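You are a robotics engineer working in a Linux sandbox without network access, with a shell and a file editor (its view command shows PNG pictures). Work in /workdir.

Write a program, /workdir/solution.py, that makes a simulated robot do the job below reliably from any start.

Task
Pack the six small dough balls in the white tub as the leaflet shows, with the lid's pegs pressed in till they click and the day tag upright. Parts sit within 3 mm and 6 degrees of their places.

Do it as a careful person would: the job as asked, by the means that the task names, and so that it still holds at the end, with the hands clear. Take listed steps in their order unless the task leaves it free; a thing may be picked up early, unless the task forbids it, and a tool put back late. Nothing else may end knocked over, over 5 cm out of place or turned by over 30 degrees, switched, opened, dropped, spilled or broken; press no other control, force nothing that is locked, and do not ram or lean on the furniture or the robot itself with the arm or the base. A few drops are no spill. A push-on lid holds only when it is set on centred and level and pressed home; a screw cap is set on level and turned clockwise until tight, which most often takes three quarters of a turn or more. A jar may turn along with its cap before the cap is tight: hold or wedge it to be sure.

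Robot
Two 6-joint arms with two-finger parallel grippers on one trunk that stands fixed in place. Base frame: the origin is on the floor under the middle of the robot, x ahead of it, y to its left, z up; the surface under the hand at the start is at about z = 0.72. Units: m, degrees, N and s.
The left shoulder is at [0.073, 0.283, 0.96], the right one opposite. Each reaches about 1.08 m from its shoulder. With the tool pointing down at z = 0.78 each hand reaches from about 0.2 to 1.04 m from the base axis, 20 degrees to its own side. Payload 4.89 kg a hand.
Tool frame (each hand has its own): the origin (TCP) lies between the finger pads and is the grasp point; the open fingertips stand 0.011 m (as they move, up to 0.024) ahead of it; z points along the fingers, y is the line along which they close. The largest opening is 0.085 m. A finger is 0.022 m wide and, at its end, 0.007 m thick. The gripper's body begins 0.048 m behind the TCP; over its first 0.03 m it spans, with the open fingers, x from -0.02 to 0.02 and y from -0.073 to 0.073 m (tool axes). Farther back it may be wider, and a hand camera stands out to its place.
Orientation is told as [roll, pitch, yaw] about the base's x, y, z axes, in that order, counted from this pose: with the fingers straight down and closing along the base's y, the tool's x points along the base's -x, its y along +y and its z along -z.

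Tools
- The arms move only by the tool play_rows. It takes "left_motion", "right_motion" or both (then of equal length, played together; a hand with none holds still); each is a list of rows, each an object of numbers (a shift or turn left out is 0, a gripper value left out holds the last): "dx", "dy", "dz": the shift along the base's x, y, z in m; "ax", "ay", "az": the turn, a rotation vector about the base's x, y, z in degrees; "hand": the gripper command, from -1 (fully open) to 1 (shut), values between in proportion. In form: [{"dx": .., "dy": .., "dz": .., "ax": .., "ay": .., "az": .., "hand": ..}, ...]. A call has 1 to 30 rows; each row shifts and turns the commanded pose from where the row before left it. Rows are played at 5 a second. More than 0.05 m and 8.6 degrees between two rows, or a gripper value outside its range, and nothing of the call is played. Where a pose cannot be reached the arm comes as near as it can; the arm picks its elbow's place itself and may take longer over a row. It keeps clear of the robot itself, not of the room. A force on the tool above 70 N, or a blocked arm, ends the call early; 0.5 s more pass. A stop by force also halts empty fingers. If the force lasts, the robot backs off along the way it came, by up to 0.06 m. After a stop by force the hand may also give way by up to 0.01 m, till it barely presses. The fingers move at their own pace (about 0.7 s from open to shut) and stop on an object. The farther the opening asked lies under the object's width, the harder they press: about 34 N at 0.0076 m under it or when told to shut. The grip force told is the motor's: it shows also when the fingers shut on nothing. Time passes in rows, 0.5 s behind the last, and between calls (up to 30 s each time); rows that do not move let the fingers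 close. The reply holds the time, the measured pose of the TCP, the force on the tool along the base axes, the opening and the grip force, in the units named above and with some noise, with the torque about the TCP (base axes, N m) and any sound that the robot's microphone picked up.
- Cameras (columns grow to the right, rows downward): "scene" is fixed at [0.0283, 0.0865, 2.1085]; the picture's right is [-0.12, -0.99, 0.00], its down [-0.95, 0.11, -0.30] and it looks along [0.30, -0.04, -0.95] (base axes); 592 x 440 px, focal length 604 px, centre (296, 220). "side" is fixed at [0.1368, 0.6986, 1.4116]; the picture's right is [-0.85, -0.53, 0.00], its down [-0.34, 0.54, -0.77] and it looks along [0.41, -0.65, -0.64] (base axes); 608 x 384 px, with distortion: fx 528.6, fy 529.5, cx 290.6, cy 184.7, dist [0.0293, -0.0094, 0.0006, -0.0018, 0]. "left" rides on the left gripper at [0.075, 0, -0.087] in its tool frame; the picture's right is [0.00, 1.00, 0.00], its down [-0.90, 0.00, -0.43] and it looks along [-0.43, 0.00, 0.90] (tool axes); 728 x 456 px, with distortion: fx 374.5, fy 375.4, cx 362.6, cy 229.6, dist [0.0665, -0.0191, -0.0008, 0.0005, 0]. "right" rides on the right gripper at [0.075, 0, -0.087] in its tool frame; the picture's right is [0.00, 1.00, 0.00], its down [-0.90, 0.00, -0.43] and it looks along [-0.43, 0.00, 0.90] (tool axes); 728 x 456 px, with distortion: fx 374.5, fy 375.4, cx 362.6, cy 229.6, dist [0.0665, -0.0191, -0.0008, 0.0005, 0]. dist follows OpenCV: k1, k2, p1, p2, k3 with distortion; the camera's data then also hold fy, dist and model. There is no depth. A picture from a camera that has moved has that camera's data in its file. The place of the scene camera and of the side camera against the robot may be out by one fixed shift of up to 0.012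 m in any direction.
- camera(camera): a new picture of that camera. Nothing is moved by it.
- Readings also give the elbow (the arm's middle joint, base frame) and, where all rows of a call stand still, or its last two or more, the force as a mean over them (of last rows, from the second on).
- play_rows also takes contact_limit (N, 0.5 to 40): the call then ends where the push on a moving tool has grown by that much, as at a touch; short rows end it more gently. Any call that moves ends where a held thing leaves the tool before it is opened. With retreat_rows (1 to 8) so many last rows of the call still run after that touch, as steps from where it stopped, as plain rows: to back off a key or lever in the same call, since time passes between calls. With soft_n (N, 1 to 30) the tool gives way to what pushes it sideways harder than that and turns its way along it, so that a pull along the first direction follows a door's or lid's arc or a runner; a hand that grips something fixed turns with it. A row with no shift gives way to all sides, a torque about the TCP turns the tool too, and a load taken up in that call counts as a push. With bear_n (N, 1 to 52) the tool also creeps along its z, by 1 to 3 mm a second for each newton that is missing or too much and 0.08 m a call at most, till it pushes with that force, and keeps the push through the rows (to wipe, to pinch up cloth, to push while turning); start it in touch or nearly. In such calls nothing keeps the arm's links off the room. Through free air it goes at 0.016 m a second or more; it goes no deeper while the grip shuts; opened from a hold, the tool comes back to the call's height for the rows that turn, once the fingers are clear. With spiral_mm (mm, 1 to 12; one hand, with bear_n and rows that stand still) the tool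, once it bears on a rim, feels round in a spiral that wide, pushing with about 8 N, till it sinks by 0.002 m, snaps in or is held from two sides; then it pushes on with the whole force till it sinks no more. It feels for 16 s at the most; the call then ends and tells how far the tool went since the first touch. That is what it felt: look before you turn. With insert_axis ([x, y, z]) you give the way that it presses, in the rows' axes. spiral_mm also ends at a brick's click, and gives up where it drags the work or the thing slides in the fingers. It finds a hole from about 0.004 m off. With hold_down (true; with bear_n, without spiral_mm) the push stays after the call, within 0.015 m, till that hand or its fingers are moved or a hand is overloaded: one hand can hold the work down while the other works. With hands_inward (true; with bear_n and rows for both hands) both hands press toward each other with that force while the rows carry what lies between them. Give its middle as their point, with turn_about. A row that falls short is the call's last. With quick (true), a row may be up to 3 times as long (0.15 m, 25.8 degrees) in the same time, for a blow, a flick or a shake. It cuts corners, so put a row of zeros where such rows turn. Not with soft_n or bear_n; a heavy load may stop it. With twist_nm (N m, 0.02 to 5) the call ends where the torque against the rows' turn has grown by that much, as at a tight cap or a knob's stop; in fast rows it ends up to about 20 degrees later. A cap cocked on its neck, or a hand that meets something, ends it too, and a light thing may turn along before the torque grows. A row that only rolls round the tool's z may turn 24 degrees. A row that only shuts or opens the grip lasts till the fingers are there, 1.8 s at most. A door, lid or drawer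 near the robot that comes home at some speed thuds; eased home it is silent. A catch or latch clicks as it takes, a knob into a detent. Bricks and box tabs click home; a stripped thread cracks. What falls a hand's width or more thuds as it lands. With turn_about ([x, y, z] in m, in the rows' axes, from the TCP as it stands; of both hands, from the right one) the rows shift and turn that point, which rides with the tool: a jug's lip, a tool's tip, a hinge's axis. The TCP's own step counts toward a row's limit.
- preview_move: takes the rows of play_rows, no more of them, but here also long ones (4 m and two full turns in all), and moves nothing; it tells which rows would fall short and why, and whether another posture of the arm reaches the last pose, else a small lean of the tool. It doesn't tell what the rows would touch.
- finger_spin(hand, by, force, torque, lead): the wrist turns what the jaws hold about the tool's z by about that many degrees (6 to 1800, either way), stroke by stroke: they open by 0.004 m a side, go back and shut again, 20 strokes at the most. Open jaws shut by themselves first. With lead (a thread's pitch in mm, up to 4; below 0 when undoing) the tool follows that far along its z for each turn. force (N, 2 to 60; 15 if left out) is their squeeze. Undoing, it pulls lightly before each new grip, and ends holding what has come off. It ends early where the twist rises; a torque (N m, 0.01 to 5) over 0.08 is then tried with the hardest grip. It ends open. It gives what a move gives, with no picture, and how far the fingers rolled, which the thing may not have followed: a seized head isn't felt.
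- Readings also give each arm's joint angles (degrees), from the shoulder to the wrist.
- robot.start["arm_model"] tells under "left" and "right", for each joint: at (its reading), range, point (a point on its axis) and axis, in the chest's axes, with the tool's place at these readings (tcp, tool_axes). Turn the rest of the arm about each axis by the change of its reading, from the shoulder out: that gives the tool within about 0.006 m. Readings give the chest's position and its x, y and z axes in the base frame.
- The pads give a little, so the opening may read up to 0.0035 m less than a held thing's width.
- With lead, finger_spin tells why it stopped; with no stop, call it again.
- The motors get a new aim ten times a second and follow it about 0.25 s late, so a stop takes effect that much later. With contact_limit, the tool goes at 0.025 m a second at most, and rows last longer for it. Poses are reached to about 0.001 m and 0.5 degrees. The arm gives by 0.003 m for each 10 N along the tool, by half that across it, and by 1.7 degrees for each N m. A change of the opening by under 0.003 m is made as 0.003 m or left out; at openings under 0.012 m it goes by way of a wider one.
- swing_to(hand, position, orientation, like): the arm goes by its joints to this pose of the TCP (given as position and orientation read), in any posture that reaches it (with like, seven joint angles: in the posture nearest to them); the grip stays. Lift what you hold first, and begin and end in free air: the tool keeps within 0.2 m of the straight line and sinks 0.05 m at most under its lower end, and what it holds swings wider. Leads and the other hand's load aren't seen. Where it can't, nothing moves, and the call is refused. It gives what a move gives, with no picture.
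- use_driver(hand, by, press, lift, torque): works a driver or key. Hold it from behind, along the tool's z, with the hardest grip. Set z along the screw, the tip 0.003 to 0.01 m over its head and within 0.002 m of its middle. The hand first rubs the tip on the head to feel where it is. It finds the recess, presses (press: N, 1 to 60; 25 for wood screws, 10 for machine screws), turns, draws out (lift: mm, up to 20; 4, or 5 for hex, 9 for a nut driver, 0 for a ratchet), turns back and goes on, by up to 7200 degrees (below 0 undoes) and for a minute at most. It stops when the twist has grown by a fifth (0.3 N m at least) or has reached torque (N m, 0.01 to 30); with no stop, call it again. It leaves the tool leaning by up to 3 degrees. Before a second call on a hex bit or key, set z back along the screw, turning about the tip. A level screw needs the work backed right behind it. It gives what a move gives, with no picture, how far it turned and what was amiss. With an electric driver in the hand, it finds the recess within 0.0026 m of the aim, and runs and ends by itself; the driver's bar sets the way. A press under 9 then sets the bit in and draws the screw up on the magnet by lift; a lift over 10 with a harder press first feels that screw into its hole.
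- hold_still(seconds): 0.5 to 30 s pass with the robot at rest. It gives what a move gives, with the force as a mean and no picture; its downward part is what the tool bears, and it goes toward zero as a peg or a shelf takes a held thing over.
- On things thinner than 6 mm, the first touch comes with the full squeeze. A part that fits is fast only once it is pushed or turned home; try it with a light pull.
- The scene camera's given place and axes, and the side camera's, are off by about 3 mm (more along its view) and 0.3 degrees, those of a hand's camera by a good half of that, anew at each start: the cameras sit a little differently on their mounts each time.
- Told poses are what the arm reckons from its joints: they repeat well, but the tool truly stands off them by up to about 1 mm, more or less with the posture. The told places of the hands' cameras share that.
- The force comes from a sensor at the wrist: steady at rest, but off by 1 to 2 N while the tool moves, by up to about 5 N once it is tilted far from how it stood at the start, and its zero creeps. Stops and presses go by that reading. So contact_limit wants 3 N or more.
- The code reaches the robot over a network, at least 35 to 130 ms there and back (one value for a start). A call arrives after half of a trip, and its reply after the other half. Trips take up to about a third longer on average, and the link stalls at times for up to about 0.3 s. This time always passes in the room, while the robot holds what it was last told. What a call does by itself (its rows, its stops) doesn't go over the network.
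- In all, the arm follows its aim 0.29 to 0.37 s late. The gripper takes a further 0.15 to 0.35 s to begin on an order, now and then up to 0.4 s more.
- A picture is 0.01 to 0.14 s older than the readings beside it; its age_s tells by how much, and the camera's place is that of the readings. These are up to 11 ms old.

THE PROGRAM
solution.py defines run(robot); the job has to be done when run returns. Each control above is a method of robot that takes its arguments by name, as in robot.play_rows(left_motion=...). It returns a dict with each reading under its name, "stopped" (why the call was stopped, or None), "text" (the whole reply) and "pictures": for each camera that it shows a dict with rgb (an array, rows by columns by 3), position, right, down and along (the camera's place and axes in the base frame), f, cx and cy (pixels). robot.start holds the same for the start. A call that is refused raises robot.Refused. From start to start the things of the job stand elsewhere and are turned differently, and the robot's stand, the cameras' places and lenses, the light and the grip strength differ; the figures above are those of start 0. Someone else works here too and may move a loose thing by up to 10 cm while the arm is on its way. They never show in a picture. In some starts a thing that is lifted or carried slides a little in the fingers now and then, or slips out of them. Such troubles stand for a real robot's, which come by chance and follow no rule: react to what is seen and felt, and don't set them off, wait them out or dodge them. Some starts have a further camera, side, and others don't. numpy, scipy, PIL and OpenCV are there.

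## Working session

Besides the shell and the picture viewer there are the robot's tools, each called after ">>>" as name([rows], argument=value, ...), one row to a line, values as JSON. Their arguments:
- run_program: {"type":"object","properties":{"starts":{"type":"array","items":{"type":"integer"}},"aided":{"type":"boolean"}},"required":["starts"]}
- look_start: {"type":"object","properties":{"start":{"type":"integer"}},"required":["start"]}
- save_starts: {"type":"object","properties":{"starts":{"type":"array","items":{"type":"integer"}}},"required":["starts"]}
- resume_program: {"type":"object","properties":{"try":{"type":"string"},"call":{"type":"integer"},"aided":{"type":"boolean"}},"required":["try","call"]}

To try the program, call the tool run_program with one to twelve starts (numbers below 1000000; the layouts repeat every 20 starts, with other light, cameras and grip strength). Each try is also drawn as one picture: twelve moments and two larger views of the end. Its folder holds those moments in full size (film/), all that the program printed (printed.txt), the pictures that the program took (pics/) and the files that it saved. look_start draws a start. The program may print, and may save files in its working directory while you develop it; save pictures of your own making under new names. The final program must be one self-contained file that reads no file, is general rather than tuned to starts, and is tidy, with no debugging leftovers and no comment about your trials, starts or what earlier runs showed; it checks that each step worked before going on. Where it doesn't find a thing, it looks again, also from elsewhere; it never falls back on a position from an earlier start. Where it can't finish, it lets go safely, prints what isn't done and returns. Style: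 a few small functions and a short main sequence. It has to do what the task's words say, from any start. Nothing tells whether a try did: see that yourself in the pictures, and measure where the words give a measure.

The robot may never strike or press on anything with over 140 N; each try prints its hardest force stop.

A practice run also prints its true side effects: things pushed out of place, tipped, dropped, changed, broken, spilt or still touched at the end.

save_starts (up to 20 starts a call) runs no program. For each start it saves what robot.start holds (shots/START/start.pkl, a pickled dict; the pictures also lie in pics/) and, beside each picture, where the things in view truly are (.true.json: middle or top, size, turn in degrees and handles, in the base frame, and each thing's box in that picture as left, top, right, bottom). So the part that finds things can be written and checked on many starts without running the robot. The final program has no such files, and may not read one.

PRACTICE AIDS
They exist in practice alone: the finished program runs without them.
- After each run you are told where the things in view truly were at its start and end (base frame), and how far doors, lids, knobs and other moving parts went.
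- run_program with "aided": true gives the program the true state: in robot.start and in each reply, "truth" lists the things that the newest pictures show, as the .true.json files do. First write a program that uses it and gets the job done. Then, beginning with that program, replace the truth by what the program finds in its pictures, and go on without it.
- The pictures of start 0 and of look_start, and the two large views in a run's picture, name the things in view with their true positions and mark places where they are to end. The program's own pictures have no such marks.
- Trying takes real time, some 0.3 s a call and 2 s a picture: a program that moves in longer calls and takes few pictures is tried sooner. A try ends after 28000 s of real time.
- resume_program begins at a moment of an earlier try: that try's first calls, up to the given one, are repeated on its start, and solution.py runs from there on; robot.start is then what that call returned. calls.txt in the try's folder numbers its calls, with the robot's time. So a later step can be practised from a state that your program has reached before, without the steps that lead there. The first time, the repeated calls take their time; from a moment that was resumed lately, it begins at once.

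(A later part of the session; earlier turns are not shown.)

```bash
cd /workdir; ls; wc -l src/*.py; cat build.sh; cat prac.sh
```

```text
build.sh
dev
lg.sh
lg2.sh
pics
prac.sh
runs
shots
show.py
show2.py
solution.py
src
start0
  181 src/1_shapes.py
  312 src/2_vision.py
  137 src/3_arm.py
  742 src/4_job.py
   82 src/5_debug.py
 1454 total
#!/bin/bash
cd /workdir
if [ "$1" = final ]; then cat src/[1-4]*.py | grep -v '#D$' > solution.py; else cat src/[1-5]*.py > solution.py; fi
python -m pyflakes solution.py 2>/dev/null || python -c "import ast;ast.parse(open('solution.py').read())"
wc -l solution.py
#!/bin/bash
# ./prac.sh "step indices" "DROPS dict"
cd /workdir; ./build.sh; printf '\nSTEPS[:] = [STEPS[i] for i in %s]\nDROPS.update(%s)\n' "$1" "$2" >> solution.py
```

```bash
cd /workdir; cat src/1_shapes.py src/2_vision.py
```

```text
"""Pack the dough tub as its leaflet shows: dividers, balls, lid, pegs, day tag.

Lengths are in mm and angles in degrees; a pose is a 4 x 4 matrix in the base frame.
A hand's frame has its origin at the TCP, the fingers along -z, closing along y, and
the camera on its -x side. A part's frame has its origin under its middle, x along it.
"""
import contextlib
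import functools
import itertools
from collections import namedtuple

import cv2
import numpy as np
from scipy.ndimage import map_coordinates
from scipy.optimize import least_squares
from scipy.spatial import KDTree
from scipy.spatial.transform import Rotation

TABLE = 720.0
WORK_AREA = 510  # things farther from the tub belong to other jobs
ROUNDS = 14  # how often a part is seen to before giving up
X, Y, Z, YAW, PITCH, ROLL = range(6)
inv = np.linalg.inv
norm = np.linalg.norm


class Failed(Exception):
    """A step could not be done."""


# ---------------------------------------------------------------- geometry

def pose(x=0, y=0, z=0, yaw=0, pitch=0, roll=0):
    T = np.eye(4)
    T[:3, :3] = Rotation.from_euler("xyz", [roll, pitch, yaw], degrees=True).as_matrix()
    T[:3, 3] = x, y, z
    return T


def numbers(T):
    """x, y, z, yaw, pitch and roll of a pose."""
    return np.r_[T[:3, 3], Rotation.from_matrix(T[:3, :3]).as_euler("xyz", degrees=True)[::-1]]


def turn_of(T):
    return Rotation.from_matrix(T[:3, :3]).as_rotvec(degrees=True)


def yaw_of(T):
    return np.degrees(np.arctan2(T[1, 0], T[0, 0]))


def tilt_of(T):
    return np.degrees(np.arccos(np.clip(T[2, 2], -1, 1)))


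def put(T, points):
    return points @ T[:3, :3].T + T[:3, 3]


def raised(T, by):
    return pose(z=by) @ T


def apart(A, B):
    """Level distance between two poses."""
    return norm(A[:2, 3] - B[:2, 3])


def wrap(angle, period=360):
    return (angle + period / 2) % period - period / 2


def above(heights, points):
    """How far points are above a map of heights, which has a cell a mm, for x from 0 and y from -900."""
    x, y = np.moveaxis(np.clip(points[..., :2].round() + (0, 900), 0, np.array(heights.shape) - 1).astype(int), -1, 0)
    return points[..., 2] - heights[x, y]


def in_sight(heights, eye, points):
    """Which points are not hidden from the eye by anything on a map of heights."""
    rays = eye - points
    rays = points[:, None] + np.arange(1.5, 56, 1.5)[:, None] * (rays / rays[:, 2:])[:, None]
    return (above(heights, rays) > 0).all(1)


def box(x, y, z, bevel=0):
    """Corner points of a box; each side is a (from, to) pair or a half width."""
    sides = [s if isinstance(s, tuple) else (-s, s) for s in (x, y, z)]
    corners = np.array(list(itertools.product(*[(a + bevel, b - bevel) for a, b in sides])), float)
    ways = np.array([w for w in itertools.product((-1, 0, 1), repeat=3) if any(w)])
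    return np.unique((corners[:, None] + bevel * ways / norm(ways, axis=1)[:, None]).reshape(-1, 3), axis=0)


def rings(*radius_height, x=0):
    """Points of a body that is round about an upright axis."""
    a = np.linspace(0, 2 * np.pi, 36, endpoint=False)
    return np.vstack([np.c_[x + r * np.cos(a), r * np.sin(a), np.full(36, z)] for r, z in radius_height])


# ---------------------------------------------------------------- the parts

# weights: the mix of red, green and blue in which the part stands out from what is round it.
# hue: its middle and spread. pale: whether glare takes the colour away.
Colour = namedtuple("Colour", "weights hue saturation pale")
WHITE = Colour((1 / 3, 1 / 3, 1 / 3), (0, 180), (0, 70), True)
CREAM = Colour((1, 0, -0.3), (23, 12), (30, 175), True)
BLUE = Colour((-1, 0, 1), (108, 14), (95, 255), False)
RED = Colour((1, -1, 0), (164, 25), (85, 255), False)
YELLOW = Colour((0, 1, -1), (26, 7), (120, 255), False)

# solids and holes: convex sets of points. period: the turn after which it looks the same.
# marks: points (notches, print) that lack its colour and so tell which way is up.
# sunk: the height up to which a socket hides it.
Shape = namedtuple("Shape", "name colour solids holes period marks sunk", defaults=((), 180, None, -1))
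POCKET_Y, HOLE_X = -88.3, 124
POCKET = box(23.4, (POCKET_Y - 5.6, POCKET_Y + 5.6), (25, 25))
TUB = Shape("tub", WHITE, [box(111, 76, (52, 52)), box(136, 16, (52, 52)), POCKET],
            [rings((4.5, 52), x=x) for x in (-HOLE_X, HOLE_X)], 360)
LONG = Shape("long divider", BLUE, [box(x, 2, z, 0.5) for x, z in [
    (106.5, (0, 17)), (33.2, (0, 34)), ((38.8, 106.5), (0, 34)), ((-106.5, -38.8), (0, 34))]],
    marks=np.array([(x, 0, z) for x in (-36, 36) for z in range(22, 33, 2)]))
SHORT = Shape("short divider", BLUE, [box(x, 2, z, 0.5) for x, z in [
    (71.5, (17, 34)), ((2.6, 71.5), (0, 34)), ((-71.5, -2.6), (0, 34))]],
    marks=np.array([(0, 0, z) for z in range(2, 13, 2)]))
BALL = Shape("dough ball", CREAM, [rings((10, 0), (19, 3.3), (22, 6), (24.3, 9.3), (25.6, 12.7), (26, 16), (25.6, 19.5),
                                         (24.3, 23), (22, 26), (17, 30), (10, 32.8), (0, 34))], period=0)
LID = Shape("lid", BLUE, [box(111, 76, (7, 11), 1), box(136, 16, (7, 11)), box(35, 8, (11, 32), 1),
                          box(106, 71, (0, 7), 1)])
PEG = Shape("peg", RED, [rings((8.8, 17.3), (8.8, 30.5), (7.8, 31.5)), rings((2.5, 0), (3.9, 1.5), (3.9, 17.3))], period=0)
TAG = Shape("day tag", YELLOW, [box(20, 2, (0, 46), 0.7)],
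            marks=np.array([(x, 0, z) for x in range(-15, 16, 2) for z in range(28, 37, 2)]))


def bounds(shape):
    """The middle and the size of the box round a part."""
    points = np.vstack(shape.solids)
    return (points.min(0) + points.max(0)) / 2, np.ptp(points, axis=0)


def middle(shape, T):
    return put(T, bounds(shape)[0])


def scatter(shape, count):
    """So many points in each solid of a part."""
    random = np.random.default_rng(0)
    corners = [solid[random.integers(len(solid), size=(2, count))] for solid in shape.solids]
    return np.vstack([a + (b - a) * random.random((count, 1)) for a, b in corners])


def on_its_face(shape, T):
    """The pose, tipped about the part's middle onto the face that is nearest to being down."""
    up, centre, turn = T[2, :3], pose(*bounds(shape)[0]), pose()
    share = abs(up) if shape.period else np.r_[[norm(up[:2])] * 2, abs(up[2])]
    turn[:3, :3] = Rotation.align_vectors(up, up * (share == share.max()))[0].as_matrix()
    return T @ centre @ turn @ inv(centre)


def fingertip(gap):
    """How far the fingertips stand ahead of the TCP at an opening."""
    return 24.4 - 13.4 * (gap / 85) ** 3


def gripper(gap):
    """The fingers and their links as convex solids in the hand's frame."""
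    tip, h = -fingertip(gap), gap / 2
    solids = [box(11, (h, h + 7), (tip, tip + 38)), box(8, (h, h + 13), (tip + 6, tip + 38)),
              np.vstack([box(15, (h, h + 14), (tip + 39, tip + 39)),
                         box(12, (h + 32, h + 32), (tip + 44, tip + 44)), box(20, (6, 73), (60, 70))])]
    return solids + [s * (1, -1, 1) for s in solids]


@functools.cache
def gripper_points(gap):
    """Points along the edges of the fingers, the gripper's body and its camera."""
    solids = gripper(gap) + [box(40, 40, (80, 250)), box((-100, -40), 22, (75, 110))]
    return np.vstack([np.linspace(a, b, int(norm(a - b) / 3) + 2) for solid in solids
                      for a, b in itertools.combinations(solid, 2) if (a != b).sum() < 3 or len(solid) > 8])


# ---------------------------------------------------------------- seeing

def hull(flat):
    return cv2.convexHull(flat.astype(np.float32), returnPoints=False).ravel()


def camera_pose(picture):
    T = np.eye(4)
    T[:3, :3] = Rotation.from_matrix(np.c_[picture["right"], picture["down"], picture["along"]]).as_matrix()
    T[:3, 3] = np.array(picture["position"]) * 1000
    return T


class View:
    """A picture and its camera. fix corrects the camera's told pose, gains its colour cast.

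    blind marks the pixels that are left out, own those of them that the camera's own hand covers.
    """

    def __init__(self, picture, fix=np.eye(4), gains=1):
        self.rgb = np.minimum(np.array(picture["rgb"], float, order="C") * gains, 255).round().astype(np.uint8)
        self.told = camera_pose(picture)
        self.T = self.told @ fix
        self.f = np.array([picture["f"], picture.get("fy", picture["f"])])
        self.centre = np.array([picture["cx"], picture["cy"]]) - 0.5
        self.dist = picture.get("dist", np.zeros(5))
        self.blind = self.own = np.zeros(self.rgb.shape[:2], np.uint8)
        self.hsv = cv2.cvtColor(cv2.GaussianBlur(self.rgb, (0, 0), 0.7), cv2.COLOR_RGB2HSV).astype(int)
        self.images = {}
        self.heights = None

    def flat(self, points, T=None):
        """Where points would show without the lens, at unit focal length."""
        T = self.T if T is None else T
        local = (points - T[:3, 3]) @ T[:3, :3]
        return local[..., :2] / np.maximum(local[..., 2:], 1)

    def project(self, points, T=None):
        x, y = np.moveaxis(self.flat(points, T), -1, 0)
        k1, k2, p1, p2 = self.dist[:4]
        r2 = np.minimum(x * x + y * y, 2)
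        gain = 1 + k1 * r2 + k2 * r2 * r2
        return np.stack([x * gain + 2 * p1 * x * y + p2 * (r2 + 2 * x * x),
                         y * gain + 2 * p2 * x * y + p1 * (r2 + 2 * y * y)], -1) * self.f + self.centre

    def hide(self, solids, T, margin=4):
        """Leave out the pixels that these solids cover."""
        mask = np.zeros_like(self.blind)
        for solid in solids:
            points = put(T, solid)
            points = points[hull(self.flat(points))]
            rim = np.linspace(points, np.roll(points, -1, 0), 8, axis=1).reshape(-1, 3)
            cv2.fillPoly(mask, [self.project(rim).round().astype(np.int32)], 1)
        self.blind = self.blind | cv2.dilate(mask, np.ones((2 * margin + 1,) * 2, np.uint8))

    def at(self, image, pixels):
        index = np.clip(pixels.round(), 0, np.array(image.shape[1::-1]) - 1).astype(int)
        return image[index[..., 1], index[..., 0]]

    def shows(self, pixels):
        inside = ((pixels > 3) & (pixels < np.array(self.blind.shape[::-1]) - 4)).all(-1)
        return inside & (self.at(self.blind, pixels) == 0)

    def sees(self, points):
        """Which points are in the picture and not behind anything that is known to stand on the table."""
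        seen = self.shows(self.project(points))
        return seen if self.heights is None else seen & in_sight(self.heights, self.T[:3, 3], points)

    def mix(self, colour):
        """A picture in which the colour is bright and edges keep their true places."""
        return self.rgb.astype(np.float32) @ np.float32(colour.weights)

    def mask(self, colour):
        """Which pixels have the colour, in light or shade."""
        hue, saturation, value = np.moveaxis(self.hsv, -1, 0)
        least = colour.saturation[0] * np.minimum((262 - value) / 25 if colour.pale else 1, 1)
        return ((abs(wrap(hue - colour.hue[0], 180)) <= colour.hue[1]) & (value > 35)
                & (saturation >= least) & (saturation <= colour.saturation[1]))

    def image(self, colour, fine=False):
        """The mix (fine) or the mask (from 0 to 1), smoothed."""
        if (colour, fine) not in self.images:
            image = self.mix(colour) if fine else self.mask(colour).astype(np.float32)
            self.images[colour, fine] = cv2.GaussianBlur(image, (0, 0), 0.7)
        return self.images[colour, fine]

    def coloured(self, colour, pixels):
        return self.at(self.image(colour), pixels) > 0.5

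    def lined(self, colour, points, ways):
        """From 0 to 1: whether points of an outline have the colour, or glare that may hide it, on their inner side."""
        pixels = self.project(points) - np.array([1.5, 3, 5, 10, 16, 24][:6 if colour.pale else 3])[:, None, None] * ways
        return np.maximum(self.coloured(colour, pixels), 0.7 * self.glare(colour, pixels)).max(0)

    def glare(self, colour, pixels):
        return colour.pale & (self.at(self.rgb, pixels).min(-1) > 235)


def outline(view, shape, T):
    """Points along the part's outline (own frame), their outward ways in the picture, and which show."""
    points, ways, bodies = [], [], []
    for number, solid in enumerate([*shape.solids, *shape.holes]):
        flat = view.flat(put(T, solid)) * view.f
        corners = hull(flat)
        solid, flat = solid[corners], flat[corners]
        side = np.roll(flat, -1, 0) - flat
        length = np.maximum(norm(side, axis=1), 1e-6)
        way = np.c_[side[:, 1], -side[:, 0]] / length[:, None]
        ends = np.cumsum(length)
        steps = np.linspace(0, ends[-1], int(np.clip(ends[-1] / 2.5, 16, 600)), endpoint=False)
        i = np.searchsorted(ends, steps, side="right")
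        share = ((ends[i] - steps) / length[i])[:, None]
        points.append(solid[i] * share + np.roll(solid, -1, 0)[i] * (1 - share))
        ways.append(way[i] if number < len(shape.solids) else -way[i])
        if number < len(shape.solids):
            bodies.append((way, (way * flat).sum(1)))
    outer = sum(len(p) for p in points[:len(bodies)])
    points, ways = np.vstack(points), np.vstack(ways)
    beside = view.flat(put(T, points)) * view.f + 1.5 * ways
    keep = ~np.any([(beside @ way.T < offset).all(1) for way, offset in bodies], axis=0)
    keep[outer:] = True
    keep &= points[:, 2] > shape.sunk
    return points[keep], ways[keep], view.sees(put(T, points[keep]))


Edges = namedtuple("Edges", "points ways pixels weight offset")


def edges(view, shape, T, reach, fine):
    """The picture's edges within reach (pixels) of the part's outline; where there is none, the weight is 0."""
    points, ways, shown = outline(view, shape, T)
    points, ways = points[shown], ways[shown]
    pixels = view.project(put(T, points))
    steps = np.arange(-reach - 1.5, reach + 1.6, 0.5)
    lines = pixels[:, None] + steps[:, None] * ways[:, None]
    profile = map_coordinates(view.image(shape.colour, fine), [lines[..., 1], lines[..., 0]], order=1, mode="nearest")
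    drop, steps = (profile[:, :-4] - profile[:, 4:]) * view.shows(lines)[:, 2:-2], steps[2:-2]
    k = np.clip((drop * (1 - 0.4 * (steps / reach) ** 2)).argmax(1), 1, len(steps) - 2)
    before, peak, after = (drop[np.arange(len(k)), k + d] for d in (-1, 0, 1))
    offset = steps[k] + np.clip(0.25 * (before - after) / np.minimum(before - 2 * peak + after, -1e-3), -0.5, 0.5)
    weight = np.minimum(peak / (0.1 * view.at(view.hsv, pixels)[:, 2] + 2 if fine else 0.6), 1)
    weight *= (weight > 0.3) & (peak >= np.maximum(before, after)) & (np.minimum(before, after) > 0)
    return Edges(points, ways, pixels + offset[:, None] * ways, weight, offset)


def misfit(view, found, T, camera=None):
    return found.weight * ((view.project(put(T, found.points), camera) - found.pixels) * found.ways).sum(1)


def moved(T, free, by, frame=np.eye(4)):
    """T shifted and turned in the free directions of a frame that is given in T's own."""
    change = np.zeros(6)
    change[list(free)] = by
    return T @ frame @ pose(*change) @ inv(frame)


def fit(views, shape, T, free=None, reach=10, frame=np.eye(4)):
    """Lay the part's outline on the edges in the pictures."""
    free = free or ((X, Y, YAW) if shape.period else (X, Y))
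    for r in [r for r in (24, 16, 12, 9, 6, 4, 2.5, 2) if r <= reach]:
        found = [edges(view, shape, T, r, r < 3 or shape.colour.pale) for view in views]

        def residuals(by):
            trial = moved(T, free, by, frame)
            return np.concatenate([misfit(v, f, trial) for v, f in zip(views, found)] + [0.1 * by] * 50)

        best = least_squares(residuals, np.zeros(len(free)), loss="cauchy", f_scale=r / 3, max_nfev=20)
        T = moved(T, free, best.x, frame)
    return T


def match(view, shape, T):
    """From 0 to 1: how well the outline lies on edges with the part's colour inside, on its worst side."""
    centre, sides = put(T, shape.solids[0].mean(0)), []
    slack = 1.2 + 0.6 * view.f[0] / norm(centre - view.T[:3, 3])
    found = [edges(view, shape, T, np.ceil(slack + 1), fine) for fine in (True, shape.colour is WHITE)]
    points, ways = found[0][:2]
    good = np.max([f.weight * (abs(f.offset) < slack) for f in found], 0) * view.lined(shape.colour, put(T, points), ways)
    good = np.maximum(good, 0.45 * view.glare(shape.colour, found[0].pixels - 3 * ways))
    for axis in np.delete(T[:3, :3].T, abs(T[2, :3]).argmax(), 0):
        way = view.project(centre + axis) - view.project(centre)
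        facing = [np.maximum(ways @ w / norm(w), 0) ** 4 for w in (way, -way)]
        sides += [share @ good / share.sum() for share in facing if share.sum() > 1.5] or [0]
    return float(min(sides) + np.mean(sides)) / 2 if outline(view, shape, T)[2].mean() > 0.25 else 0.0


def score(views, shape, T):
    """The match in the two pictures that show the part best."""
    return np.mean(sorted(match(view, shape, T) for view in views)[-2:])


def filled(view, shape, T):
    """The share of the part's outline that has its colour inside."""
    points, ways, shown = outline(view, shape, T)
    return (view.lined(shape.colour, put(T, points[shown]), ways[shown]).sum() + 1) / (shown.sum() + 1)


def likely_places(view, shape, rest, count):
    """Poses, turned and shifted from the pose rest, where the part's plan stands out in the picture."""
    cell, places = 2.0, []
    solids = [put(rest, s) for s in shape.solids]
    level = solids[0][:, 2].mean()
    grid = np.stack(np.meshgrid(np.arange(130, 960, cell), np.arange(-600, 600, cell), [level], indexing="ij"), -1)[:, :, 0]
    pixels = view.project(grid).astype(np.float32)
    if shape.colour is WHITE:
        image = np.log(view.image(WHITE, fine=True) + 20)
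        image = np.tanh(6 * (image - cv2.GaussianBlur(image, (0, 0), 3)))
    else:
        image = view.image(shape.colour)
    image = cv2.remap(image * (1 - view.blind), pixels[..., 0], pixels[..., 1], cv2.INTER_LINEAR)
    radius = max(norm(s[:, :2], axis=1).max() for s in solids)
    half = int(radius / cell) + 8
    round_ = not shape.period and rest[2, 2] > 0.9
    best, yaws = np.full(image.shape, -1.0), np.zeros(image.shape)
    for yaw in [0] if round_ else np.arange(-180, 0 if shape.period else 180, min(15, 300 / radius)):
        plan = np.zeros((2 * half + 1,) * 2, np.uint8)
        for solid in solids:
            flat = put(pose(yaw=yaw), solid)[:, 1::-1] / cell + half
            cv2.fillConvexPoly(plan, (flat[hull(flat)] * 16).astype(np.int32), 1, shift=4)
        band = np.ones((5, 5), np.uint8)
        inner = plan - cv2.erode(plan, band)
        outer = cv2.dilate(plan, band, iterations=1 if shape.colour is WHITE else 3) - plan
        score = cv2.filter2D(image, -1, inner / inner.sum() - outer / outer.sum())
        yaws[score > best], best = yaw, np.maximum(score, best)
    while len(places) < count and best.max() > 0.2:
        i, j = np.unravel_index(best.argmax(), best.shape)
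        places.append(pose(*grid[i, j, :2], 0, yaws[i, j]) @ rest)
        best[norm(grid - grid[i, j], axis=-1) < 22] = 0
    return places


def likely_poses(views, shape, spot, reach, count):
    """Poses within reach of a spot, lying any way, in which the part covers its colour in all the pictures."""
    random = np.random.default_rng(0)
    centre, size = bounds(shape)
    body, images = 0.94 * (scatter(shape, 30) - centre), []
    for view in views:
        mask = view.mask(shape.colour).astype(np.uint8)
        broad = np.ones((int(1.5 * np.median(size) * view.f[0] / (view.T[2, 3] - TABLE - 50)),) * 2, np.uint8)
        other = view.blind | cv2.dilate(cv2.erode(mask, broad), broad, iterations=2) & mask
        images.append(cv2.GaussianBlur((2.0 * mask - 1) * (1 - other), (0, 0), 1))

    def colour_at(points):
        pixels = [view.project(points) for view in views]
        return np.array([view.at(image, p) * view.shows(p) for view, image, p in zip(views, images, pixels)])

    def worth(trials, spread):
        turns = Rotation.from_euler("ZYX", trials[:, 3:], degrees=True).as_matrix()
        points = trials[:, None, :3] + body @ turns.transpose(0, 2, 1)
        rays = np.array([((view.T[:3, 3] - trials[:, :3])[:, None] @ turns)[:, 0] for view in views])
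        area = abs(rays) @ (size.min() / size) * 300 ** 2 / norm(rays, axis=-1) ** 3
        cover = colour_at(points).mean(-1)
        return (cover * (spread + area * (cover > 0))).mean(0) - 0.1 * np.maximum(TABLE - points[..., 2].min(1), 0)

    space = random.uniform((-reach, -reach, 0), (reach, reach, 90), (200000, 3)) + (*spot, TABLE)
    seen = colour_at(space)
    space = space[(seen.min(0) > -0.3) & (seen.sum(0) > 1.2) & (above(views[0].heights, space) > -5)]
    if not len(space):
        return []
    trials = np.c_[random.choice(space, 8000), random.uniform((-90, -30, -180), (90, 30, 180), (8000, 3))]
    for spread in np.geomspace(1, 0.1, 14):
        trials = trials[np.argsort(-worth(trials, spread))]
        niches = np.c_[trials[:, :2] // 20, trials[:, 5] // 90]
        best = trials[np.sort(np.unique(niches, axis=0, return_index=True)[1])[:int(count + 60 * spread)]]
        scale = spread * np.r_[[size.max() / 20 + 3] * 3, 6, 6, 25] * random.random((30, len(best), 1))
        trials = np.vstack([best, *(best + scale * random.normal(size=scale.shape))])
    return [pose(*b) @ pose(*-centre) for b in best[:count]]


def right_way_up(views, shape, T):
    """The pose, turned in the part's plane so that its marks lie where its colour is seen to be lacking."""
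    if shape.marks is None:
        return T

    def lacking(P):
        marks = put(P, shape.marks)
        return sum((view.sees(marks) & ~view.coloured(shape.colour, view.project(marks))).sum() for view in views)

    centre, size = bounds(shape)
    turns = range(0, 360, 90 if size[0] < size[2] else 180)
    return max((moved(T, [PITCH], [by], pose(*centre)) for by in turns), key=lacking)


def calibrate(views, shape, T):
    """The hand camera's true seat (as a fix) and the part's pose, from views from several sides."""
    fix = np.eye(4)
    poses = [fit([view], shape, T, reach=16) for view in views]
    for _ in range(2):
        found = [edges(view, shape, P, 2.5, True) for view, P in zip(views, poses)]

        def residuals(by):
            fix, P = pose(*by[:6]), moved(T, (X, Y, YAW), by[6:])
            return np.concatenate([misfit(v, f, P, v.told @ fix) for v, f in zip(views, found)]
                                  + [by[:6] * (0.05, 0.05, 0.05, 0.5, 0.5, 0.5)] * 20)

        best = least_squares(residuals, np.zeros(9), loss="soft_l1", f_scale=0.4).x
        fix, T = pose(*best[:6]), moved(T, (X, Y, YAW), best[6:])
        for view in views:
            view.T = view.told @ fix
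        poses = [T] * len(views)
    return fix, T


def white_gains(views, T):
    """The gains that make the inside of the tub white."""
    floor = put(T, np.array(list(itertools.product(range(-100, 101, 5), range(-65, 66, 5), [4]))))
    colours = np.vstack([v.at(v.rgb, pixels[v.shows(pixels)]) for v in views for pixels in [v.project(floor)]])
    colours = colours[(colours.max(1) <= max(245, colours.max(1).min())) & (colours.min(1) > 0)]
    white = np.median(colours / colours.mean(1, keepdims=True), 0)
    return white.max() / white
```

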